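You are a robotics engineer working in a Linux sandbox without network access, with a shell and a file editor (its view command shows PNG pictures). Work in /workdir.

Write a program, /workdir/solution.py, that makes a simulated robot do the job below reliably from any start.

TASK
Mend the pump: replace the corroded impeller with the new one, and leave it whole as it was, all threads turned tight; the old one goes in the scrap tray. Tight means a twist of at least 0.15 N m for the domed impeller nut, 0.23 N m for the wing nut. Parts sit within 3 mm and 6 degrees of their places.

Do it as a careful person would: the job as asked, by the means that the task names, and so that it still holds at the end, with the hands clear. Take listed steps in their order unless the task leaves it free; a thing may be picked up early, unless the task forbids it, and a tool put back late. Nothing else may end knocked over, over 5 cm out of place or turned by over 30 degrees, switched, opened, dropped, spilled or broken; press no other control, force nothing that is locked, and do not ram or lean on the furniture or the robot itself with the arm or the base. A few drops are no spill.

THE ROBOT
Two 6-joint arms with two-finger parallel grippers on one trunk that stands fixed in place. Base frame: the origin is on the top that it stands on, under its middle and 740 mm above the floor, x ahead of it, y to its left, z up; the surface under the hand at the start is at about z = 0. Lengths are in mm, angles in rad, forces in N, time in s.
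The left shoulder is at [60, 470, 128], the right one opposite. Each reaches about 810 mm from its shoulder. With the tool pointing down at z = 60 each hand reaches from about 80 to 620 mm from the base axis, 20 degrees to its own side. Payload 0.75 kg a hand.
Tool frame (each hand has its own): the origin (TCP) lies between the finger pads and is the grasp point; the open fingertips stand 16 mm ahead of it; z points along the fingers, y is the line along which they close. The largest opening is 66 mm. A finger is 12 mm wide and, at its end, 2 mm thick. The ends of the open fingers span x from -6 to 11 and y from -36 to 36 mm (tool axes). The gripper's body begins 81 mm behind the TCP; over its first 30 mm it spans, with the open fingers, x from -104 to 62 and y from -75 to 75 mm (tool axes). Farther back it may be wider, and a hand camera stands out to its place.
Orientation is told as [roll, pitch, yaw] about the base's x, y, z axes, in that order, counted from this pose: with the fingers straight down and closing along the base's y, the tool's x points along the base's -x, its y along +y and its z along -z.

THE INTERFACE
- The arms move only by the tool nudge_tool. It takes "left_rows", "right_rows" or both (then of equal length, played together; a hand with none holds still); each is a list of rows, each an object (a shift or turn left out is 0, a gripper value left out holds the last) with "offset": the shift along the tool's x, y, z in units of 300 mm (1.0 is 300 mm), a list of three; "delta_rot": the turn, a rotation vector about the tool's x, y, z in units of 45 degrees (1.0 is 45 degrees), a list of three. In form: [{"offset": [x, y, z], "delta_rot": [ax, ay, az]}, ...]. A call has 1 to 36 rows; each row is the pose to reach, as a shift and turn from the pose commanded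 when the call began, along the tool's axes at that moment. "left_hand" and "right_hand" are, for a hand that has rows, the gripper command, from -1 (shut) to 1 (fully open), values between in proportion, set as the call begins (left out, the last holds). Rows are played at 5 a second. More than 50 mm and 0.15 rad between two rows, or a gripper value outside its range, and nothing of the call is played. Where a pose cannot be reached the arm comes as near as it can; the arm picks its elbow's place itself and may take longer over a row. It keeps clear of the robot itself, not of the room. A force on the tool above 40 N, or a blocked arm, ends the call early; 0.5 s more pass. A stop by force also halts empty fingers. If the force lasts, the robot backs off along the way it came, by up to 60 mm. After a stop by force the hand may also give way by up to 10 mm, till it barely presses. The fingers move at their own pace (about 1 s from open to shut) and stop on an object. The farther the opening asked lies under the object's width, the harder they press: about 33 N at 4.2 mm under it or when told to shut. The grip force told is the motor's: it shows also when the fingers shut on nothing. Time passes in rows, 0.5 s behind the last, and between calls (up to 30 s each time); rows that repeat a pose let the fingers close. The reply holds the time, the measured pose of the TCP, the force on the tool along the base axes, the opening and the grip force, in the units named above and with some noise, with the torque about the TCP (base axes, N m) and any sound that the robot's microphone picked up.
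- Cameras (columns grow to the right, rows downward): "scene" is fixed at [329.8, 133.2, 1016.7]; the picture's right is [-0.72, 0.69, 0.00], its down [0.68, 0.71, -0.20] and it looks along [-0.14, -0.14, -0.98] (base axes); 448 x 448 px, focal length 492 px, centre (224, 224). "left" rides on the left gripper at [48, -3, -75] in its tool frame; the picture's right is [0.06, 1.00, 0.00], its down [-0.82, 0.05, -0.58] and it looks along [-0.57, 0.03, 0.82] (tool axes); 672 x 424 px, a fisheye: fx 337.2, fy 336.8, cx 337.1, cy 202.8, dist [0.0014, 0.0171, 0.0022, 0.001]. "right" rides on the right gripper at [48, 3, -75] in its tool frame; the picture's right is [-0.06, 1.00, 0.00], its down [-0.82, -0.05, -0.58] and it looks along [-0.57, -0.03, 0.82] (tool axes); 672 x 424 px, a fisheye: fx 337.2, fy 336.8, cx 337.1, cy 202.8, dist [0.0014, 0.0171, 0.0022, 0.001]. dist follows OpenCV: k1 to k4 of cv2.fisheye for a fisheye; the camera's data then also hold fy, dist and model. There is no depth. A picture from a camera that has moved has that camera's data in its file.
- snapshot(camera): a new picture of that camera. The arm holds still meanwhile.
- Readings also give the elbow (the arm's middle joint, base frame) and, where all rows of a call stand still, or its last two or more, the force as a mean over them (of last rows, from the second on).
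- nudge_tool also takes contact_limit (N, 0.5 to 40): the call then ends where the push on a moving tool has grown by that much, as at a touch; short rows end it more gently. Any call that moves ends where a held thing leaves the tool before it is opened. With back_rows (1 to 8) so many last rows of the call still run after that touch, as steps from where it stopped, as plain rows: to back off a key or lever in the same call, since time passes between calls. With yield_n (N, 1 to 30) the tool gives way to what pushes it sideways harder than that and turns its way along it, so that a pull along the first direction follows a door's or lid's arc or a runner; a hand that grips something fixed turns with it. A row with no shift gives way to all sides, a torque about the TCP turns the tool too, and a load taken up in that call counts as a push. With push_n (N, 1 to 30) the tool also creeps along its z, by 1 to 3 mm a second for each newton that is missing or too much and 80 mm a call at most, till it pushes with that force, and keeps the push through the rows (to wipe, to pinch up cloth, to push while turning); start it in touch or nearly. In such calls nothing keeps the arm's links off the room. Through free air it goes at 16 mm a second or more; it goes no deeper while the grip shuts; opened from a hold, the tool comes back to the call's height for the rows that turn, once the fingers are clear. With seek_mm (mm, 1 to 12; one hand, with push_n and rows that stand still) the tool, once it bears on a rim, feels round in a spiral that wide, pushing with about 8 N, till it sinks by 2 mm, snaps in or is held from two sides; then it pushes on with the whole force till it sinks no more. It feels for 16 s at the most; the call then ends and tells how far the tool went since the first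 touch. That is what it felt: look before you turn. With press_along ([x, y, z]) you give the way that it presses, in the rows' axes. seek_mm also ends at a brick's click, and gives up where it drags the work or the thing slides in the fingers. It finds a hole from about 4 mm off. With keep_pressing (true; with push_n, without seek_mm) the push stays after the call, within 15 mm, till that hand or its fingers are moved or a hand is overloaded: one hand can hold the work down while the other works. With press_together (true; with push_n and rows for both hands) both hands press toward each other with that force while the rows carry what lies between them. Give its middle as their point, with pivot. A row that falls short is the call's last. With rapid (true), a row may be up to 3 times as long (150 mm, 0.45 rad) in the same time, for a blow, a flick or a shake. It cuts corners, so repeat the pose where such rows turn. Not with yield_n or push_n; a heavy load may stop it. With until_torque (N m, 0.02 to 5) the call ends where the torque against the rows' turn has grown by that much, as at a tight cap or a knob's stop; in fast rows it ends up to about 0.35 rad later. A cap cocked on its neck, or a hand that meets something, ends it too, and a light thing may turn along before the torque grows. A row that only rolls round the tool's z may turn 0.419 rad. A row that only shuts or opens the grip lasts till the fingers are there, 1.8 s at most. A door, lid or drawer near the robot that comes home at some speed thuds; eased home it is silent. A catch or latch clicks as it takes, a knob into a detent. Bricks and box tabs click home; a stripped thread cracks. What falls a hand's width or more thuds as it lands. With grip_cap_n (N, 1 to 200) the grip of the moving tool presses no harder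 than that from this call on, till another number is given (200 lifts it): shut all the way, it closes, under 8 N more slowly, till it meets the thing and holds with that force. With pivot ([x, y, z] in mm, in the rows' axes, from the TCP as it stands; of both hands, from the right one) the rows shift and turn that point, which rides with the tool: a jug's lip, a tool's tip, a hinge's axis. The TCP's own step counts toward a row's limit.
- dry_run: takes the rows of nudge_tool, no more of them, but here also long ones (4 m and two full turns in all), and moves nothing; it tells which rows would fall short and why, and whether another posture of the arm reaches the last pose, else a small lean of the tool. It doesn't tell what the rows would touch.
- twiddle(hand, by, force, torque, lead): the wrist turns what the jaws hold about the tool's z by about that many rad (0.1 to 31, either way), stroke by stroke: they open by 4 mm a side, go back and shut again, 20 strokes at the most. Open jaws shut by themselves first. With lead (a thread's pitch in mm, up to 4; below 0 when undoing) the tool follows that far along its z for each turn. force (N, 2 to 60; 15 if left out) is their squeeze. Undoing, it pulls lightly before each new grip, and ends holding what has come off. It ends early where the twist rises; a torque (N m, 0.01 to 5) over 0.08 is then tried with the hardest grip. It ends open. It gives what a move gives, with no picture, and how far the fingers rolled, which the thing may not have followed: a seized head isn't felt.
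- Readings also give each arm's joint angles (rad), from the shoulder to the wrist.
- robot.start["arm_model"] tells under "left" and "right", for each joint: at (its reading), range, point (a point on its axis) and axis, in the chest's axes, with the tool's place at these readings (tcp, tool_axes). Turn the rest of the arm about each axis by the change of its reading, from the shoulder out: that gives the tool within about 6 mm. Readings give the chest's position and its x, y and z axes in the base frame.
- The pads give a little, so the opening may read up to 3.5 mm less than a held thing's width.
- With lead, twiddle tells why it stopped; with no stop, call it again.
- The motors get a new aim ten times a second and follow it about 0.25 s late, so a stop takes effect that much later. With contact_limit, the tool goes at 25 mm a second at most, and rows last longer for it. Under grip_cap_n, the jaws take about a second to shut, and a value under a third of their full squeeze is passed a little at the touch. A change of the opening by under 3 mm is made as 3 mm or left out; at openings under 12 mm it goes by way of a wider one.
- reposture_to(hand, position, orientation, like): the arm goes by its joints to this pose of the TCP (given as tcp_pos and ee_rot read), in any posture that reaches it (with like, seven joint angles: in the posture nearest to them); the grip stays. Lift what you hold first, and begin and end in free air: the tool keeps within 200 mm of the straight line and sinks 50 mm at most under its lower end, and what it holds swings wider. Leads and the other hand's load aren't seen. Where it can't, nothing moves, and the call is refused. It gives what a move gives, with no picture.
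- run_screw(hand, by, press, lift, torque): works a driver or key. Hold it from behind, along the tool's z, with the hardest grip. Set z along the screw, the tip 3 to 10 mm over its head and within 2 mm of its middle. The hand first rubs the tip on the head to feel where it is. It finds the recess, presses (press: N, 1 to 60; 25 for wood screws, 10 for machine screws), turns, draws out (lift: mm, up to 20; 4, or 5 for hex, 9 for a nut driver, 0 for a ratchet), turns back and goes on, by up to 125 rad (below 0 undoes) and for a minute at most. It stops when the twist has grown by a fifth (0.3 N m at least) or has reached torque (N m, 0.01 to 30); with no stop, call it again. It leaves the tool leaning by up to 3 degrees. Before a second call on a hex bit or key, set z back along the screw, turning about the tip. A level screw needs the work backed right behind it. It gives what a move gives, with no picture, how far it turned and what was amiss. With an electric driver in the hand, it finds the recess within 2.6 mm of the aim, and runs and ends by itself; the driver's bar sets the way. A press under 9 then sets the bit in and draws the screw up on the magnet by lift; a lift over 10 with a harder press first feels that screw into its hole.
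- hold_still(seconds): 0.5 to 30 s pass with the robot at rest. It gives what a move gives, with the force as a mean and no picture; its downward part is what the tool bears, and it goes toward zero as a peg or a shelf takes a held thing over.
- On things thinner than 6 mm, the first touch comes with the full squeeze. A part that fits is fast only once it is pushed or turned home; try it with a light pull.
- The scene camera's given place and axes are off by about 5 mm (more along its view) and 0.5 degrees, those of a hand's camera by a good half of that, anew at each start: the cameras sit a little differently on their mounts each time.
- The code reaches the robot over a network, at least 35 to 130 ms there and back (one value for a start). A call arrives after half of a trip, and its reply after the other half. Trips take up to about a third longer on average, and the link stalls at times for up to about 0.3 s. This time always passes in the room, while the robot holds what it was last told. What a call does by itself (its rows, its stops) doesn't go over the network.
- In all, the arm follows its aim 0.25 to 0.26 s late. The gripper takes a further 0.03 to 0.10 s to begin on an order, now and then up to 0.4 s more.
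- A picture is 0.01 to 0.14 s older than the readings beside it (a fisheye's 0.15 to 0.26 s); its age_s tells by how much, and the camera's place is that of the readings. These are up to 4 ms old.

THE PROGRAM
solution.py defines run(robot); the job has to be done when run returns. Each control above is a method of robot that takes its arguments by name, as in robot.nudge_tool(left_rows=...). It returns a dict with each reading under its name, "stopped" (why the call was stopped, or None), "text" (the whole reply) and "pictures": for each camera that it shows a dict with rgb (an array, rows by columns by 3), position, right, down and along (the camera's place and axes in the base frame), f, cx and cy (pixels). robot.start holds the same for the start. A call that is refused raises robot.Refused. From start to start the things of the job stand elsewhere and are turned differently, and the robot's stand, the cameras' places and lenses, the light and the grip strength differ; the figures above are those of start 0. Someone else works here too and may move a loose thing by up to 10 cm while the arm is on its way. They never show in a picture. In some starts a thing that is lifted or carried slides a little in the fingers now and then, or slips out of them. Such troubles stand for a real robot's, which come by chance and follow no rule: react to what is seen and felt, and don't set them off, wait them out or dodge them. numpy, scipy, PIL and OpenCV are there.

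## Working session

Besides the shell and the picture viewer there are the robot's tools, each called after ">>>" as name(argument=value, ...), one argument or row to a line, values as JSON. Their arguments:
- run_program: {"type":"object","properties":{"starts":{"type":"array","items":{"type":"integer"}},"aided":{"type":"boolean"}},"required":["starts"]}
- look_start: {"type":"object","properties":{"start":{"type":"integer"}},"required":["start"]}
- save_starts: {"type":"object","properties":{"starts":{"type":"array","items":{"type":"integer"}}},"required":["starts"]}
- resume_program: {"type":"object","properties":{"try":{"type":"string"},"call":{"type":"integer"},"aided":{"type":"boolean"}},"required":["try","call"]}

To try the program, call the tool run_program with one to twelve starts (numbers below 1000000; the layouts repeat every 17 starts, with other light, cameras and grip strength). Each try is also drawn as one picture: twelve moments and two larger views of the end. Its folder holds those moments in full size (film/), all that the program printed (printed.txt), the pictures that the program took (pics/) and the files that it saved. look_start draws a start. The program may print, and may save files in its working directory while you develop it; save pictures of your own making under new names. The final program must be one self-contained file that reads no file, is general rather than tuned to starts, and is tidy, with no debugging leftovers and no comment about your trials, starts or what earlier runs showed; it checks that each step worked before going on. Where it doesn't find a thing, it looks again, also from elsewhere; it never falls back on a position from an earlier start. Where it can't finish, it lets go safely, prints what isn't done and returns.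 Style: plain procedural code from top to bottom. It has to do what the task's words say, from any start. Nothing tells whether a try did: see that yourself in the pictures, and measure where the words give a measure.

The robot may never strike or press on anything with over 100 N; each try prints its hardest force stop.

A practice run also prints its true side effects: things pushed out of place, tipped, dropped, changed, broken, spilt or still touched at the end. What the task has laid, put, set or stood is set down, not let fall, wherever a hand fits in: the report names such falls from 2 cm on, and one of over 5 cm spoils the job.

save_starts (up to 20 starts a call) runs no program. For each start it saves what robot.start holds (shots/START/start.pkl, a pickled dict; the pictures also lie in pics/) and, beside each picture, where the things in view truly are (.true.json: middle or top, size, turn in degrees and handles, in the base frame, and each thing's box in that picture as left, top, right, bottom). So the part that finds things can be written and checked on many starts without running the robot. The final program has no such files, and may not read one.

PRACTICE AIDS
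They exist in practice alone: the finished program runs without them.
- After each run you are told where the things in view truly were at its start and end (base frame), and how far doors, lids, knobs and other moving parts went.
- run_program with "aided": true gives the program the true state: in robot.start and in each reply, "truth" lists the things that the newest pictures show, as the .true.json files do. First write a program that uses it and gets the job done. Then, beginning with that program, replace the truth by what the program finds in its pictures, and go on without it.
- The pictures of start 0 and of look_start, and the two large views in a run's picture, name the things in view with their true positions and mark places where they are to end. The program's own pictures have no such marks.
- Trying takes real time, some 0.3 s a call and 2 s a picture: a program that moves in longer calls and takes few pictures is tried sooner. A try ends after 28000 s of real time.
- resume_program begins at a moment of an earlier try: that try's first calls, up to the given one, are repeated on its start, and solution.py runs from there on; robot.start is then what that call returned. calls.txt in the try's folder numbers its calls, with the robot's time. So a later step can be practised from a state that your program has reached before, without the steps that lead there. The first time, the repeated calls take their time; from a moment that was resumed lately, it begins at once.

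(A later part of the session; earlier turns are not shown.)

```bash
cd /workdir/dev; sed -n 420,900p main.py
```

```text
def distances(T, opening, points, between=0.0):
    """How far the nearer points are from the hand at the pose T."""
    x0, x1, y0, y1, z0, z1 = hand_boxes(opening, between).T[..., None]
    x, y, z = apply(inv(T), points[norm(points[:, :2] - T[:2, 3], axis=1) < 220]).T
    return np.sqrt((x - np.clip(x, x0, x1)) ** 2 + (abs(y) - np.clip(abs(y), y0, y1)) ** 2 + (z - np.clip(z, z0, z1)) ** 2).min(0)


def clearance(T, opening, points, between=0.0):
    """The room round the hand at the pose T, with the bench counted in, which the fingertips may all but touch."""
    x0, x1, _, y1, _, z1 = np.vstack([hand_boxes(opening, 0)[3:], [-1.3, 8.5, 0, opening / 2, 0, 16.3]]).T
    lowest = T[2, 3] + np.minimum(x0 * T[2, 0], x1 * T[2, 0]) - y1 * abs(T[2, 1]) + z1 * T[2, 2]
    return min(distances(T, opening, points, between).min(initial=30), lowest[:-1].min(), 30 * (lowest[-1] > 0.5))


def tall_clutter():
    """The cells of clutter that may belong to something tall."""
    tall = S.clutter[S.clutter[:, 2] > 90, :2]
    return S.clutter[cKDTree(tall).query(S.clutter[:, :2])[0] < 60] if len(tall) else S.clutter[:0]


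def level(part=None):
    """The height at which the TCP passes over the pump with this part."""
    return (168 if S.casing.mounted else 160) + PAD + (part.pinch if part else 5)


def upward_wrist(T):
    """Whether the fingers point down, more or less, and close about level."""
    return T[2, 2] < -0.37 and abs(T[2, 1]) < 0.4


def unease(hand, T, opening, points, walls):
    """How badly a pose suits a hand that comes down and in along its fingers; infinite where it cannot be taken."""
    x, y, _ = wrist(hand, T)
    past_the_mast = x < 45 and y * shoulder(hand)[1] < 0
    if past_the_mast or not upward_wrist(T):
        return np.inf
    out = backed(T, 50)
    high = at_height(out, max(level(), out[2, 3])) if T[2, 2] < -0.9 else raised(out, 35)
    reach, bend = np.array([posture(hand, pose) for pose in (T, high)]).T
    wound = abs(wrap(heading(T) - bearing(hand, T[:3, 3])))
    if reach.max() > 0.975 or wound > 2.75 or bend.max() > 2.12 or bend.min() < 0.3:
        return np.inf
    room = min(clearance(pose, opening, points, opening - 26) for pose in (T, backed(T, 12), backed(T, 25), out, raised(out, 45)))
    crowding = np.count_nonzero(distances(T, opening, walls * [1, 1, 0] + [0, 0, T[2, 3] + 95]) < 15)
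    strain = 20 * max(reach.max() - 0.88, 0) + 3 * max(0.7 - bend.min(), 0) + 0.1 * wound + 4 * (1 + T[2, 2]) + 5 * abs(T[2, 1])
    return np.inf if room < 2 else 0.003 * (30 - room) ** 2 + 12 / room + 0.05 * crowding + strain


def home(hand):
    return downward(shoulder(hand) * [1, 0.85, 0] + [250, 0, 320])


def within_reach(hand, T):
    start = home(hand)
    q = solve_arm(hand, start, S.arms[hand].at)
    return q is not None and route(hand, T, 60, start, q) is not None


def clear_way(hand, path, points):
    """Whether the hand and its load keep clear of the points along a path."""
    part, tree = load(hand), cKDTree(points)
    poses = [true_pose(hand, q, S.x)[0] for q in path]
    return all(clearance(T, 66, points) > 5 and (not part or tree.query(apply(T @ part.held, part.bulk))[0].min() > 10) for T in poses)


def round_pump(part, inner, outer):
    """Stops for a load between a pose over the pump and one beside it, going round on the side away from the trunk.
    A part that could roll crosses the pump's edge along the bench, the casing between the studs."""
    pump = pump_pose() @ upright([0, 0, 0], PI * (inv(pump_pose())[1, 3] > 0))
    p, q = ((inv(pump) @ T @ part.held)[:2, 3] for T in (inner, outer))
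    first, last = np.copysign(0.7 if part is S.casing else 1.5, p[0] + 0.1 * q[0]), np.arctan2(*q)
    angles = np.linspace(first, last, int(np.ceil(abs(last - first) / 0.8 - 0.06)), endpoint=False)
    return [frame(pump[:3, :2] @ ((85 + 0.7 * part.room) * np.array([np.sin(a), np.cos(a)]) - p)) @ inner for a in angles]


def ways(hand, start, goal):
    """Ways up, across and down to the goal, each as the stops before it; the lower and safer ones come first."""
    part = load(hand)
    top = level(part)
    lifted = lambda T, z: at_height(T, max(T[2, 3], z))
    inner, outer = sorted((start, goal), key=lambda T: off_axis(T[:3, 3]))
    if part and off_axis(inner[:3, 3]) < 75 < off_axis(outer[:3, 3]):
        for z in (max(top - 90, outer[2, 3]), top):
            stops = [lifted(inner, top)] + [at_height(T, z if k else top) for k, T in enumerate(round_pump(part, inner, outer))] + [lifted(outer, z)]
            yield stops if inner is start else stops[::-1]
    low = [(z, 0) for z in (top - 112, top - 70) if max(start[2, 3], goal[2, 3]) < z + 25]
    for z, outward in low + [(top, 0), (top, 40), (top + 35, 0), (top + 35, 80), (top + 35, 150), (top + 70, 0)]:
        up, over = lifted(start, z), lifted(goal, z)
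        yield [up] + [frame((up[:3, 3] + over[:3, 3]) / 2 + [outward, 0, 0], up[:3, :3])] * bool(outward) + [over]


def way_to(hand, goal):
    """A path to the goal that keeps clear of everything; None if there is none."""
    start = tool(hand)
    miss = gap(start, goal)
    if (norm(miss[:2]) < 20 or norm(miss[:3]) < 45) and norm(miss[3:]) < 0.2:
        path = route(hand, goal, 15)
        return path and path + path[-1:] * (len(path) > 1)
    points = obstacles() if S.main else S.robot_bulk
    for stops in ways(hand, start, goal):
        path, at = [S.arms[hand].q], start
        for stop in stops + [goal]:
            leg = route(hand, stop, 35, at, path[-1])
            if leg is None or stop is not stops[0] and stop is not goal and not clear_way(hand, leg[:-1], points):
                break
            path, at = path + (leg + leg[-1:]) * bool(norm(gap(at, stop)) > 1e-6), stop
        else:
            return path[1:]
    return None


def travel(hand, goal, opening=None):
    """Go to the goal by a clear way; the other hand makes way first."""
    other = HANDS[1 - HANDS.index(hand)]
    if S.main and norm(tool(other)[:3, 3] - home(other)[:3, 3]) > 40 and norm(goal[:3, 3] - home(hand)[:3, 3]) > 1:
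        travel(other, home(other))
    path = way_to(hand, goal)
    if not path:
        raise Mishap(f'the {hand} hand finds no clear way to {goal[:3, 3].round()}')
    play(hand, path + path[-1:], opening=None if load(hand) else opening)


def free_spot(part, hands):
    """A piece of bare bench near the pump and away from the edges, in reach of these hands, with room for the part and the gripper.
    The best places are kept for the casing and the domed nut while these have still to come off."""
    points = obstacles(part)
    for first in (S.casing, S.dome) if S.old.mounted else ():
        if first is part:
            break
        if first.mounted:
            points = np.vstack([points, bulk((*free_spot(first, [S.main])[:2], first.room - 20, 30))])
    ground = ConvexHull(np.vstack([S.robot_bulk[S.robot_bulk[:, 2] < 1], apply(pump_pose(), MOTOR_BULK), apply(S.tray.T, S.tray.bulk)])[:, :2])
    cells = grid(-100, 450, -450, 451).reshape(-1, 3)
    overhang = (cells[:, :2] @ ground.equations[:, :2].T + ground.equations[:, 2]).max(1) + 0.6 * part.room
    spare = cKDTree(points[:, :2]).query(cells[:, :2])[0] - part.room
    head_room = cKDTree(np.vstack([points[points[:, 2] > 80], tall_clutter()])[:, :2]).query(cells[:, :2])[0]
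    reach = np.array([norm(cells[:, :2] - shoulder(hand)[:2], axis=1) for hand in hands])
    cost = (norm(cells - pump_pose()[:3, 3], axis=1) / 100 + np.maximum(20 - spare, 0) / 20 + np.maximum(130 - head_room, 0) / 15
            + np.maximum(reach.max(0) - 450, 0) / 30 + np.maximum(220 - reach.min(0), 0) / 30
            + np.maximum(overhang, 0) / 60 + np.maximum(60 - cells[:, 0], 0) / 30)
    cost[(spare < 0) | (head_room < 88) | (reach.max(0) > 600) | (overhang > 100)] = np.inf
    if not np.isfinite(cost).any():
        raise Failed(f'there is no room to set the {part.name} down')
    return cells[cost.argmin()]


# ---------------------------------------------------------------- looking for things

def look_round(hand, p, z, back=0.0):
    """Pictures four ways round from above the point p, as far as the hand can get there."""
    yaws = bearing(hand, np.array(p)) + np.array([-0.75, -0.25, 0.25, 0.75]) * PI
    if wrap(heading(tool(hand)) - bearing(hand, tool(hand)[:3, 3])) > 0:
        yaws = yaws[::-1]
    for yaw in yaws:
        T = downward([*p[:2], z], yaw) @ frame([back, 0, 0])
        if way_to(hand, T):
            travel(hand, T, 66)
            yield look(hand)


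def overview():
    """A picture of the whole bench, with the hands out of the way."""
    for hand in HANDS:
        travel(hand, home(hand))
    pic = snapshot('scene')
    pic.pose = S.scenes[0].pose if S.scenes else pic.pose
    return pic


def newcomers(part):
    """Where the scene camera shows something of the part's size, off its seat, that was there neither at first nor before this step."""
    pic = overview()
    changes = [pic.tones - earlier.tones for earlier in S.scenes]
    new = np.uint8(np.min([norm(change - np.median(change, (0, 1)), axis=2) for change in changes], 0) > 25)
    own = apply(inv(pic.pose) @ seat(part), part.shape.middle)
    cv2.circle(new, project(pic, own)[0].astype(int).tolist(), int((part.room - 25) * pic.f[0] / own[2]), 0, -1)
    low, high = (blobs(pic, new, 1.3 * part.area, top + part.shape.middle[2]) for top in (0, 110))
    low = low[~hidden(low, pic.pose[:3, 3], moved_solids(pump_pose(), OPEN_PUMP))]
    return [*low, *[p for p in high if off_axis(p) < 70]]


def views(p):
    """Pictures of the bench round the point p from ever more places."""
    hands = sorted(HANDS, key=lambda hand: norm(shoulder(hand)[:2] - p[:2]))
    yield from look_round(hands[0], p, 225, 30)
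    for hand in hands:
        yield from look_round(hand, shoulder(hand) * [1, 0.5, 0] + [90, 0, 0], 320)
    yield overview()


def inspect(part):
    """Look at a part from close by, to see exactly how it lies."""
    points, walls, p = obstacles(part), tall_clutter(), middle(part)
    screen = moved_solids(pump_pose(), pump_shape().solids) if off_axis(p) > 12 else []
    options = []
    for away, tilt in ((58, 0), (58, 0.5), (58, -0.5), (110, 0), (110, 0.5), (110, -0.5), (170, 0)):
        for hand in HANDS:
            for yaw in np.arange(12) * PI / 6:
                T = backed(downward(p, yaw) @ frame(R=rot([0, tilt, 0])), away)
                cost = unease(hand, T, part.opening, points, walls) + posture(hand, T)[0] + away / 25 + S.dice.random()
                cost += abs(tilt) + 0.3 * abs(wrap(yaw - heading(tool(hand))))
                if np.isfinite(cost):
                    options.append((cost + 20 * hidden(apply(part.T, part.bulk), (T @ S.arms[hand].mount)[:3, 3], screen).mean(), hand, T))
    for _, hand, T in sorted(options, key=lambda option: option[0])[:12]:
        if within_reach(hand, T) and way_to(hand, T):
            travel(hand, T, part.opening)
            return see_loose(look(hand), part, wide=True)
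    return False


def back_on_pump(pic, part):
    """Whether a part that was let go has come to rest on its stud or shaft."""
    heights = (0, 7.7) if part.threaded else (0,)
    turns = np.arange(0, part.period, 0.15) if part.threaded else (0,)
    fit = fit_near(pic, part.shape, [swung(seat(part, z), a) for z in heights for a in turns], 8, [1, 1, 3, 0.02, 0.02, 0.1])
    off = apply(inv(seat(part)) @ fit.pose, [0, 0, 0])
    if fit.score < part.faint + 0.03 or norm(off[:2]) > 2.5 or off[2] > heights[-1] + 6:
        return False
    part.mounted, part.left = True, max(off[2], 0) * 2 * PI / PITCH * part.threaded
    part.turn = (heading(fit.pose) - heading(seat(part))) * part.threaded
    return True


def seen_seated(part, hand):
    """Look whether a part that the hand has let go sits on its seat, and again from higher up if in doubt."""
    if back_on_pump(look(hand), part):
        return True
    move(hand, raised(tool(hand), 20), 10)
    pic = look(hand)
    see_pump(pic)
    return back_on_pump(pic, part)


def track_down(thing, p):
    """Look for a thing from the point p on: where the scene has changed, else by its looks."""
    near_seat = thing.seat is not None and norm(seat(thing)[:2, 3] - p[:2]) < 15
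    for place in sorted(newcomers(thing) if thing.seat else [], key=lambda place: norm(place - p))[:4]:
        if not ruled_out(thing, place):
            thing.T = frame(place - thing.shape.middle)
            thing.tried.append(place)
            if inspect(thing):
                return True
    for count, pic in enumerate(views(p)):
        if pic.hand and near_seat and see_pump(pic) and back_on_pump(pic, thing):
            return True
        if find(thing, [pic], p, 200 if count < 4 else np.inf):
            thing.tried.append(middle(thing))
            if thing is S.tray or inspect(thing):
                return True
    thing.tried = []
    return False


def hunt(thing):
    """Find a thing that is not where it was thought to be."""
    thing.lost = True
    p = pump_pose()[:3, 3] if thing.T is None else middle(thing)
    if not track_down(thing, p) and not track_down(thing, p):
        raise Failed(f'the {thing.name} is nowhere to be seen')
    thing.lost = False


def survey():
    """Calibrate the cameras, find the pump, the tray and the new impeller, and map the bench."""
    S.robot_bulk = robot_bulk()
    pics = [overview()]
    for place in ([90, 0, 0], [190, 0, 0]):
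        for hand in HANDS:
            for pic in look_round(hand, shoulder(hand) * [1, 0.5, 0] + place, 320):
                S.calibrated[hand] = S.calibrated[hand] or calibrate_mount(pic)
                place_camera(pic)
                pics.append(pic)
            travel(hand, home(hand))
        learn_wood(pics)
        if all(S.calibrated.values()) and find_pump(pics[1:]):
            break
    else:
        raise Failed('the pump was not found')
    S.main = min(HANDS, key=lambda hand: norm(shoulder(hand) - pump_pose()[:3, 3]))
    fit = fit_near(pics[0], pump_shape(), [pump_pose()], 26, [12, 12, 8, 0.005, 0.005, 0.01])
    if fit.score > 0.5:
        pics[0].pose = pump_pose() @ inv(fit.T)
    S.scenes = pics[:1]
    for thing in (S.tray, S.new):
        thing.lost = not find(thing, pics)
    map_bench(pics)
    if S.tray.lost:
        hunt(S.tray)
    if S.new.lost or not inspect(S.new):
        hunt(S.new)


# ---------------------------------------------------------------- picking and placing

def over_seat(part, T):
    return norm(T[:2, 3] - seat(part)[:2, 3]) < 5


def underside(part, T):
    return apply(T, part.bulk if part is S.casing else part.shape.edges[:, :3])[:, 2].min()


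def surroundings(part, T):
    """What the hand has to keep clear of when the part is at T."""
    points = obstacles(part, pump=not over_seat(part, T))
    return points[points[:, 2] > underside(part, T) + 2]


def askew(part, held):
    """Whether a part sits in the fingers so that it cannot be fitted: too steeply, or a nut off the wrist's axis."""
    if part.threaded:
        return held[2, 2] > -np.cos(0.08) or abs(held[0, 3]) > 2.9 or held[2, 3] > PAD + part.pinch + 7
    return held[2, 2] > -np.cos(0.45)


def spread_for(part, width):
    return min(66, max(part.opening, width + 14))


def targets(part, held, spot):
    """Poses for a part that sits so in the fingers, each with its cost. With no spot, they are on its seat.
    On a spot, upright is best, then a lean from which it rocks upright, then any other way that it can lie."""
    yaws = np.arange(12) * PI / 6
    if spot is None:
        return [] if askew(part, held) else [(0, swung(seat(part), yaw)) for yaw in (yaws if part.threaded else [0])]
    out = []
    for rest in part.rests:
        for tip in {0.0} | {side * tip for tip in (part.tips if rest is part.rests[0] else part.tips[:2]) for side in (-1, 1)}:
            T = rest @ frame(R=rot(tip * held[1, :3]))
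            T[:3, 3] -= [*apply(T, part.shape.middle)[:2], underside(part, T)]
            if upward_wrist(T @ inv(held)):
                out += [(25 * (1 - rest[2, 2]) + 8 * abs(tip), upright(spot, yaw) @ T) for yaw in yaws]
    return sorted(out, key=lambda target: target[0])


def best_target(part, hand, held, width, spot, turned_from, limit=np.inf):
    """Of the part's targets, the one that suits the hand best, with its cost; None if none costs less than the limit."""
    points, walls, best = surroundings(part, seat(part) if spot is None else frame(spot)), tall_clutter(), None
    for cost, T in targets(part, held, spot):
        pose = T @ inv(held)
        if cost < limit:
            cost += unease(hand, pose, spread_for(part, width), points, walls) + 0.1 * abs(wrap(heading(pose) - turned_from))
            if cost < limit and within_reach(hand, pose) and within_reach(hand, backed(pose, 55)):
                limit, best = cost, T
    return best, limit


def rough_holds(part, T):
    """Holds that take a nut by its middle however it lies, only to get it into the open."""
    out = []
    for yaw in np.arange(24) * PI / 12:
        P = apply(upright([0, 0, 0], -yaw) @ T, part.shape.edges[:, :3])
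        centre = upright([0, 0, 0], yaw) @ frame([P[:, 0].mean(), (P[:, 1].min() + P[:, 1].max()) / 2, P[:, 2].min()])
        out += [SimpleNamespace(T=inv(T) @ centre @ grasp(7.5, 3, 0, tilt), width=np.ptp(P[:, 1]), leeway=30, cost=10 + S.dice.random())
                for tilt in np.arange(-5, 7) * 0.15]
    return out


def plan(part, hand, spot, rough=False):
    """The hold that best suits the part both where it is and at its target, with its cost; None if there is none."""
    source, walls = where(part), tall_clutter()
    if abs(underside(part, source)) < 4:
        source = raised(source, -underside(part, source))
    points = surroundings(part, source)
    ways = [(unease(hand, source @ hold.T, spread_for(part, hold.width), points, walls) + hold.cost, hold)
            for hold in (rough_holds(part, source) if rough else part.holds) if spot is not None or not askew(part, inv(hold.T))]
    best, least = None, np.inf
    for cost, hold in sorted(ways, key=lambda way: way[0]):
        pose = source @ hold.T
        if cost < least:
            target, more = best_target(part, hand, inv(hold.T), hold.width, spot, heading(pose), least - cost)
            if target is not None and within_reach(hand, pose) and within_reach(hand, backed(pose, 55)):
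                best, least = hold, cost + more
    return best, least


def target_now(part, spot):
    """The best target for the part as it is now held."""
    return best_target(part, part.hand, part.held, S.now[part.hand + '_width'], spot, heading(tool(part.hand)))[0]


def shut_on(hand, width, under=2.5, over=2.5):
    found = S.arms[hand].grip = relax(hand, 5, opening=0)[hand + '_width']
    if not max(width - under, 6) < found < width + over:
        raise Mishap(f'the fingers closed to {found} mm instead of {width}')


def lose(part, why):
    part.T, part.hand, part.mounted, part.lost = where(part), None, False, True
    raise Mishap(f'the {part.name} {why}')


def check_load(hand):
    """Tell from the opening whether the hand still holds its load as it took it. A wing nut may be left hanging by its wings."""
    part, arm, width = load(hand), S.arms[hand], S.now[hand + '_width']
    if part and width < max(arm.grip - 4, 2):
        if part.shape is not WING_NUT or not 2 < width < 6:
            lose(part, 'has slipped out of the fingers')
        part.held, arm.grip = raised(part.held, 8), width
        raise Mishap(f'the {part.name} hangs by its wings')


def take_over(part, hand, T):
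    """Note that the hand now carries the part, which stands at T."""
    part.hand, part.held, part.mounted, part.lost, part.tried = hand, inv(tool(hand)) @ T, False, False, []
    check_load(hand)
    weigh_anew(hand, part)
    look(hand)


def weigh_anew(hand, part):
    """A load changes how far the arm droops and sags."""
    change = 0.008 if part is S.casing else 0.003
    S.arms[hand].doubt[1:5, 0, 0] += change ** 2
    own = 14 * HANDS.index(hand) + 6
    S.P[own:own + 2, own:own + 2] += (change / 4) ** 2 * np.eye(2)


def take(part, hand, hold):
    """Pick a part up or pull it off the pump."""
    for away in (34 if part.mounted else 50, 16):
        T = where(part)
        travel(hand, backed(T @ hold.T, away), spread_for(part, hold.width))
        pic = look(hand)
        if part.mounted:
            see_pump(pic)
        elif not see_loose(pic, part, wide=part.threaded and away > 16):
            part.lost = True
            raise Mishap(f'the {part.name} is not where it was')
        turned = gap(T, where(part))[3:]
        if norm(turned) > 0.5 or part.threaded and norm(turned[:2]) > 0.12:
            raise Mishap(f'the {part.name} lies otherwise than it seemed')
    T = where(part)
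    move(hand, T @ hold.T, 6)
    trim(hand, T @ hold.T, 1.0)
    part.lost = not part.mounted
    shut_on(hand, hold.width, hold.leeway)
    take_over(part, hand, T)
    start = tool(hand)
    if over_seat(part, T):
        move(hand, raised(start, 50 if part is S.casing else 36), 4, free=False)
    else:
        move(hand, raised(backed(start, 40), 5), 12)
    if tool(hand)[2, 3] < start[2, 3] + (38 if part is S.casing else 20):
        raise Mishap('it does not come away')


def urge(hand, start, step):
    """Send the hand up or down by a step, and farther while it neither moves nor feels a force; whether it has moved."""
    z = tool(hand)[2, 3]
    for share in (1, 1.6, 2.2):
        force = move(hand, at_height(start, z + share * step), 2.5, free=False)[hand + '_wrist_force'][2]
        if (tool(hand)[2, 3] - z) / step > 0.33:
            return True
        if force * np.sign(step) < -6.5:
            break
    return False


def press(hand, step):
    """Lower the hand in short steps, so that it never presses hard, until it goes no farther."""
    start = tool(hand)
    for _ in range(14):
        if not urge(hand, start, -step):
            return


def release(part):
    """Let go of a part that stands on something, and draw back."""
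    hand = part.hand
    relax(hand, 2)
    part.T, part.hand = settled(where(part), part), None
    relax(hand, 4, opening=spread_for(part, S.now[hand + '_width']))
    weigh_anew(hand, part)
    move(hand, backed(tool(hand), 32), 10)


def hover(part, T, above):
    held = part.held
```

```bash
cd /workdir/dev; sed -n 900,1330p main.py
```

```text
    held = part.held
    travel(part.hand, raised(T, above) @ inv(held))
    pic = look(part.hand)
    if norm(gap(held, part.held)[3:]) > 0.3:
        raise Mishap(f'the {part.name} has slid in the fingers')
    return pic


def set_down(part, T):
    """Stand the held part at T, by touch, and see that it stands there."""
    hand = part.hand
    hover(part, T, 14)
    move(hand, raised(T, 4) @ inv(part.held), 6)
    press(hand, 4.5)
    if abs(where(part)[2, 3] - T[2, 3]) > 6:
        raise Mishap('it does not come to stand')
    release(part)
    if not see_loose(look(hand), part, wide=T[2, 2] < 0.995):
        hunt(part)


def put_aside(part, hands):
    """Set the held part down on a free piece of bench that these hands can reach."""
    T = target_now(part, free_spot(part, hands))
    if T is None:
        raise Failed(f'the {part.name} cannot be set down')
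    bare, taken = shows(hover(part, T, 60), 'bare', bulk((*T[:2, 3], part.room - 12, 0)))
    if bare < 0.7 and len(taken) > 8:
        S.clutter = np.vstack([S.clutter, taken + [0, 0, 40]])
        raise Mishap('its place on the bench is taken')
    set_down(part, T)


def plan_aside(part, hand, taker, rough):
    """The plan by which this hand can take the part to a free piece of bench that the taker reaches too."""
    try:
        return plan(part, hand, free_spot(part, {hand, taker}), rough)
    except Failed:
        return None, np.inf


def plan_drag(part):
    """The hand, its pose with the shut fingertips on the part's middle, and the shift that best draws the part into the open."""
    p, edges = middle(part), apply(part.T, part.shape.edges[:, :3])
    p[2] = edges[np.argsort(norm(edges[:, :2] - p[:2], axis=1))[:len(edges) // 4], 2].max()
    points, walls = obstacles(part, *[nut for nut in (*S.wings, S.dome) if not nut.mounted]), tall_clutter()
    fences = surroundings(part, part.T)
    fences, spot, shifts = cKDTree(fences[fences[:, 2] < p[2] + 15, :2]), free_spot(part, [S.main]), []
    for shift in arc(O, 70, 0, 24)[:, :3]:
        room = fences.query(p[:2] + np.outer(np.linspace(0, 1, 8), shift[:2]))[0]
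        if room.min() > room[0] - 5 and room[-1] > room[0] + 10:
            shifts.append((norm(p + shift - spot) / 40 - np.minimum(room, 70).mean() / 5, shift))
    poses = [(hand, downward(p, yaw) @ frame(R=rot([0, tilt, 0])) @ frame([-3.5, 0, -16.3]))
             for hand in HANDS for yaw in np.arange(24) * PI / 12 for tilt in np.arange(-5, 6) * 0.2]
    best, least = None, np.inf
    for cost, hand, T in sorted(((unease(hand, T, 0, points, walls), hand, T) for hand, T in poses), key=lambda option: option[0])[:60]:
        for more, shift in shifts:
            if cost + more < least and all(clearance(frame(s * shift) @ T, 0, points) > 2 for s in np.linspace(0, 1, 6)):
                if all(within_reach(hand, pose) for pose in (T, backed(T, 40), frame(shift) @ T)):
                    best, least = (hand, T, shift), cost + more
    if best is None:
        lose(part, 'lies where no hand can get at it')
    return best


def drag_out(part):
    """Draw a part that cannot be gripped where it lies away from its neighbours."""
    (hand, T, shift), p = plan_drag(part), middle(part)
    travel(hand, backed(T, 30), 0)
    see_loose(look(hand), part)
    T = frame(middle(part) - p) @ T
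    move(hand, backed(T, 5), 6)
    part.T, part.lost = frame(shift) @ part.T, True
    move(hand, raised(T, -7), 3, free=False)
    move(hand, frame(shift) @ raised(T, -7), 5, free=False)
    move(hand, backed(tool(hand), 40), 5, free=False)


def fetch(part, spot, hands=HANDS):
    """Get the part into one of these hands so that it can be brought to the spot or, with none, to its seat,
    by way of the bench if need be; gives its pose there."""
    taker = S.main if S.main in hands else hands[0]
    for tries in range(12):
        if part.hand:
            target = target_now(part, spot) if part.hand in hands else None
            if target is not None:
                return target
            put_aside(part, {part.hand, taker})
        if part.lost:
            hunt(part)
        if part.mounted and part.threaded:
            unscrew(part)
            continue
        ways = [(hand, *plan(part, hand, spot)) for hand in hands]
        for rough in (False, True)[:1 + part.threaded]:
            if not any(hold for _, hold, _ in ways):
                ways = [(hand, *plan_aside(part, hand, taker, rough)) for hand in HANDS]
        hand, hold, _ = min(ways, key=lambda way: way[2] + (way[0] != taker) * (1 + 8 * tries))
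        if hold is None:
            drag_out(part)
            continue
        hold.cost += 2
        take(part, hand, hold)
        hold.cost -= 2
    raise Failed(f'the {part.name} cannot be brought to its place')


def look_from_beside(hand, over):
    """The held casing hides the pump from the pose `over`, so look from one side after another until it is made out."""
    aside = (shoulder(hand) - pump_pose()[:3, 3]) * [1, 1, 0]
    for a in (0, 0.6, -0.6, 1.2, -1.2):
        T = frame(rot([0, 0, a]) @ aside * 135 / norm(aside)) @ over
        path = way_to(hand, T)
        if path and clear_way(hand, path[-1:], obstacles()):
            travel(hand, T)
            if see_pump(look(hand)):
                return


def line_up(part, goal, z):
    """Bring the held part over its seat, its foot at the height z; goal(z) gives the tool's pose by what is known so far."""
    hand = part.hand
    if part is S.casing:
        look_from_beside(hand, goal(z + 18))
    for above in (12, 3):
        travel(hand, goal(z + above))
        see_pump(look(hand))
        if askew(part, part.held):
            raise Mishap(f'the {part.name} has slid in the fingers')
    move(hand, goal(z), 4)
    trim(hand, goal(z), 2.5, part.held[:3, 3])


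# ---------------------------------------------------------------- threads

def nut_pose(part, yaw):
    return downward(apply(where(part), [0, 0, part.pinch + PAD]), yaw)


def see_wings(pic, part, turns):
    """Find which way a wing nut on its stud is turned, of about these turns from how it was thought to be."""
    fit = fit_near(pic, part.shape, [swung(where(part), a) for a in turns], 12, [1.5, 1.5, 2, 0.015, 0.015, 0.1])
    if fit.score < 0.35:
        raise Mishap('its wings cannot be made out')
    part.turn = heading(fit.pose) - heading(seat(part))
    return heading(fit.pose)


def sweep(part, wings=None):
    """The lower yaw of a half turn over a nut that the wrist can make, as near along its wings as may be."""
    hand, points = S.main, obstacles(pump=False)
    ways = [(yaw, 0) for yaw in np.arange(24) * PI / 12] if wings is None else [
        (wings + k * PI + off, off) for k in (0, 1) for off in np.arange(-4, 5) * 0.06]
    options = []
    for low, off in ways:
        wound = abs(wrap(S.arms[hand].q[5] - spin(hand) * (low + PI / 2 - heading(tool(hand)))))
        room = min(clearance(downward(apply(seat(part), [0, 0, 19]), low + a), part.opening, points) for a in np.linspace(0, PI, 7))
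        options.append((100 * (wound + PI / 2 > 2.95) + 0.01 * (30 - room) ** 2 + 3 * abs(off) + 0.3 * wound, low))
    return min(options)[1]


def regrip(part, low, angle):
    """Open, roll to this angle of the sweep, centre the hand on the nut if it has strayed, and shut."""
    hand = S.main
    roll(hand, wrap(heading(tool(hand)) - low - PI / 2) + PI / 2 - angle, wait=3, opening=part.opening)
    goal = nut_pose(part, low + angle)
    if norm(apply(tool(hand), [0, 0, PAD]) - apply(goal, [0, 0, PAD])) > 1.5:
        trim(hand, goal, 1.0)
    shut_on(hand, part.width, over=8)


def lag(part, low):
    """How far a wing nut's wings have strayed from the ends of the sweep."""
    return 0.0 if part is S.dome else np.clip(wrap(heading(where(part)) - low, PI), -0.1, 0.1)


def stroke(part, angle, step=0.39, **options):
    """Turn the gripped nut along its thread; gives the twist felt at the end."""
    before = heading(tool(S.main))
    reply = roll(S.main, angle, PITCH, step, **options)
    if reply[S.main + '_width'] < 10:
        raise Mishap('the fingers slid off the nut')
    part.left -= angle
    part.turn += heading(tool(S.main)) - before
    return reply[S.main + '_torque'][2] * np.sign(angle)


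def comes_away(hand):
    """Pull lightly: whether the gripped nut follows."""
    free = urge(hand, tool(hand), 3)
    if not free:
        relax(hand)
    return free


def unscrew(part):
    """Take a nut off its thread; it ends in the hand."""
    hand, winged = S.main, part is not S.dome
    travel(hand, raised(nut_pose(part, bearing(hand, seat(part)[:3, 3]) + 0.6), 45), part.opening)
    pic = look(hand)
    see_pump(pic)
    if part.left > THREAD - 2 * PI and not back_on_pump(pic, part):
        lose(part, 'is no longer on its thread')
    low = sweep(part, see_wings(pic, part, np.arange(0, PI, 0.18)) if winged else None)
    travel(hand, raised(nut_pose(part, low), 28))
    if not see_pump(look(hand)):
        raise Mishap('the pump cannot be made out')
    move(hand, nut_pose(part, low), 7)
    trim(hand, nut_pose(part, low), 1.0)
    if winged:
        shut_on(hand, part.width)
        stroke(part, -1.2, 0.12)
        angle = wrap(see_wings(look(hand), part, np.arange(-5, 2) * 0.14) - low - 1, PI) + 1
        regrip(part, low, np.clip(angle, 0, 1.5))
        stroke(part, np.clip(angle, 0, 1.5) - PI)
        part.left -= 1.2 - angle
    else:
        for tries in range(10):
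            regrip(part, low, 0)
            if stroke(part, -0.36) < 0.13 and tries:
                break
            part.left -= 0.2
    while part.left < THREAD + 8 * PI:
        regrip(part, low, 0)
        stroke(part, lag(part, low) - PI)
        if part.left > THREAD - 1 and comes_away(hand):
            move(hand, raised(tool(hand), 10), 3, free=False)
            return take_over(part, hand, tool(hand) @ inv(grasp(part.pinch, 0, heading(tool(hand)) - heading(where(part)))))
    raise Failed(f'the {part.name} does not come off')


def run_down(part, low, step, rise):
    """Turn a nut in, in these steps near its seat, until the twist has risen by so much; gives the twist of the free thread."""
    idle, angle = [], 0.0
    while part.left > -3 * PI:
        if angle < 0.05:
            regrip(part, low, PI)
            angle = PI + lag(part, low)
        turn = min(angle, max(part.left - 0.5, step))
        twist_felt = stroke(part, turn, until_torque=0.35) if turn > step else stroke(part, turn, step)
        angle -= turn
        if len(idle) > 2 and twist_felt > np.median(idle) + rise:
            if part.left > 2 * PI:
                raise Mishap('it binds before its seat')
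            return np.median(idle)
        if turn > step:
            idle.append(twist_felt)
    raise Mishap('it does not come to bear')


def tighten_dome(part, low, idle):
    """The round nut slips in the fingers, so it gets their full twist in short strokes, each from a new grip."""
    firm = 0
    for tries in range(10):
        regrip(part, low, 1.0)
        firm += stroke(part, 0.36) > idle + 0.16
        if firm >= 3 and tries >= 3:
            return
    if not firm:
        print('The domed nut slips in the fingers and may not be tight enough.')


# ---------------------------------------------------------------- the job

def lay_aside(part):
    if part.lost:
        hunt(part)
    if part.mounted or part.hand or not in_the_open(part, part.T):
        fetch(part, free_spot(part, [S.main]), [S.main])
        put_aside(part, [S.main])


def over_the_wall(hand, goal):
    """Come down beside the tray and go in level to the goal, so that the load never hangs high over it."""
    start, points = tool(hand), obstacles(S.tray)
    shifts = loop(corners(-107, 107, -97, 97), 0, 7)[:, :3] @ S.tray.T[:3, :3].T
    beside = [frame(shift) @ goal for shift in shifts] * bool(norm(gap(start, goal)[:2]) > 90)
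    for T in sorted(beside, key=lambda T: norm(gap(start, T)[:2])):
        down = off_axis(T[:3, 3]) > 112 and way_to(hand, T)
        across = down and route(hand, goal, 25, T, down[-1])
        if across and clear_way(hand, down[-1:] + across, points):
            travel(hand, T)
            return move(hand, goal, 25)


def check_tray(pic):
    if shows(pic, 'bare', arc(S.tray.T[:2, 3], 55, 4, 60)[:, :3])[0] > 0.25:
        S.tray.lost = True
        raise Mishap('the tray is not where it was')


def scrap(part):
    """Set the part down in the tray, and see that it lies there."""
    if S.tray.lost:
        hunt(S.tray)
    floor = np.array([*S.tray.T[:2, 3], 4])
    hand = min(HANDS, key=lambda hand: norm(shoulder(hand) - floor))
    T = fetch(part, floor, [hand])
    over_the_wall(hand, raised(T, 41) @ inv(part.held))
    check_tray(hover(part, T, 38))
    set_down(part, T)
    check_tray(look(hand))
    if (np.abs(apply(inv(S.tray.T), middle(part))[:2]) > [55, 45]).any():
        raise Mishap('it has missed the tray')


def push_on(part):
    """Slide the impeller over its key, or the casing over its studs, down to the seat."""
    fetch(part, None)
    hand = part.hand
    for x, y, turn in ((0, 0, 0), (0, 0, 0), (0.7, 0, 0.06), (-0.7, 0, -0.06), (0, 0.7, -0.12), (0, -0.7, 0.12)):
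        offset = upright([x, y, 0], turn if part is S.new else 0.1 * turn)
        goal = lambda z: at_height(seat(part), z) @ offset @ inv(part.held)
        line_up(part, goal, STUD_TOP + 4)
        if part is S.new:
            move(hand, goal(129), 4)
            trim(hand, goal(129), 2.5, part.held[:3, 3])
        press(hand, 7)
        look(hand)
        if where(part)[2, 3] < part.seat[2] + 4.5:
            break
        move(hand, at_height(tool(hand), goal(STUD_TOP + 10)[2, 3]), 4, free=False)
    else:
        put_aside(part, {hand, S.main})
        part.lost = True
        raise Mishap('it does not go down to its seat')
    release(part)
    if not seen_seated(part, hand):
        part.lost = True
        raise Mishap('it does not sit on its seat')


def screw_on(part):
    """Start a nut on its thread, run it down and tighten it."""
    hand = S.main
    fetch(part, None, [hand])
    low = sweep(part)
    for x, y in ((0, 0), (0, 0), (0.8, 0), (-0.8, 0), (0, 0.8), (0, -0.8)):
        goal = lambda z: downward([*seat(part)[:2, 3], z], low + PI) @ frame([x, y, 0] - part.held[:3, 3])
        line_up(part, goal, STUD_TOP + 4)
        press(hand, 5)
        roll(hand, PI, PITCH, 0.2)
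        relax(hand)
        if not comes_away(hand):
            break
        move(hand, raised(tool(hand), 14), 4, free=False)
    else:
        put_aside(part, [hand])
        part.lost = True
        raise Mishap('it does not catch the thread')
    part.turn = heading(where(part)) - heading(seat(part))
    part.hand, part.mounted, part.left = None, True, THREAD - PI
    if part is S.dome:
        tighten_dome(part, low, run_down(part, low, 0.4, 0.12))
    else:
        run_down(part, low, 0.12, 0.36)
    part.left = 0.0
    relax(hand, 4, opening=part.opening)
    move(hand, raised(tool(hand), 32), 10)
    if not seen_seated(part, hand):
        raise Mishap('it does not sit on its seat')
    part.left = 0.0


def back_off():
    """After a mishap: open the empty hands and rise clear. A load that is stuck fast is let go."""
    for hand in HANDS:
        part, z = load(hand), tool(hand)[2, 3]
        rise = min(50, level(part) - z)
        if rise > 5:
            if not part:
                relax(hand, 4, opening=max(41, S.now[hand + '_width'] + 12))
            force = move(hand, raised(tool(hand), rise), 6, free=False)[hand + '_wrist_force'][2]
            if part and force < -15 and tool(hand)[2, 3] < z + rise / 2:
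                relax(hand, 2)
                lose(part, 'is stuck')


def persist(step, *arguments):
    """Do a step, over again after each mishap."""
    for tries in range(12):
        try:
            if tries:
                back_off()
            return step(*arguments)
        except (Mishap, ValueError, S.robot.Refused) as mishap:
            print(f'Mishap: {mishap}.')
    raise Failed('it went wrong too often')


def clear_away():
    """Set down whatever is still held and take both hands out of the way."""
    for hand in HANDS:
        if load(hand):
            put_aside(load(hand), [hand])
    back_off()
    for hand in HANDS:
        travel(hand, home(hand))


def run(robot):
    wake(robot)
    list_things()
    steps = [('find the pump, the new impeller and the scrap tray', survey)]
    steps += [(f'take the {part.name} off', lay_aside, part) for part in (*S.wings, S.casing, S.dome)]
    steps += [('put the corroded impeller in the scrap tray', scrap, S.old), ('fit the new impeller', push_on, S.new),
              ('screw the domed nut on', screw_on, S.dome), ('put the casing back', push_on, S.casing)]
    steps += [('screw a wing nut on', screw_on, nut) for nut in S.wings]
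    try:
        while steps:
            persist(*steps[0][1:])
            steps.pop(0)
            S.scenes[1:] = [persist(overview)]
        print('The pump is mended.')
    except Exception as trouble:
        print(f'Stopped: {trouble}. Not done: ' + '; '.join(step[0] for step in steps) + '.')
        try:
            persist(clear_away)
        except Exception:
            print('The hands could not be taken clear.')
```

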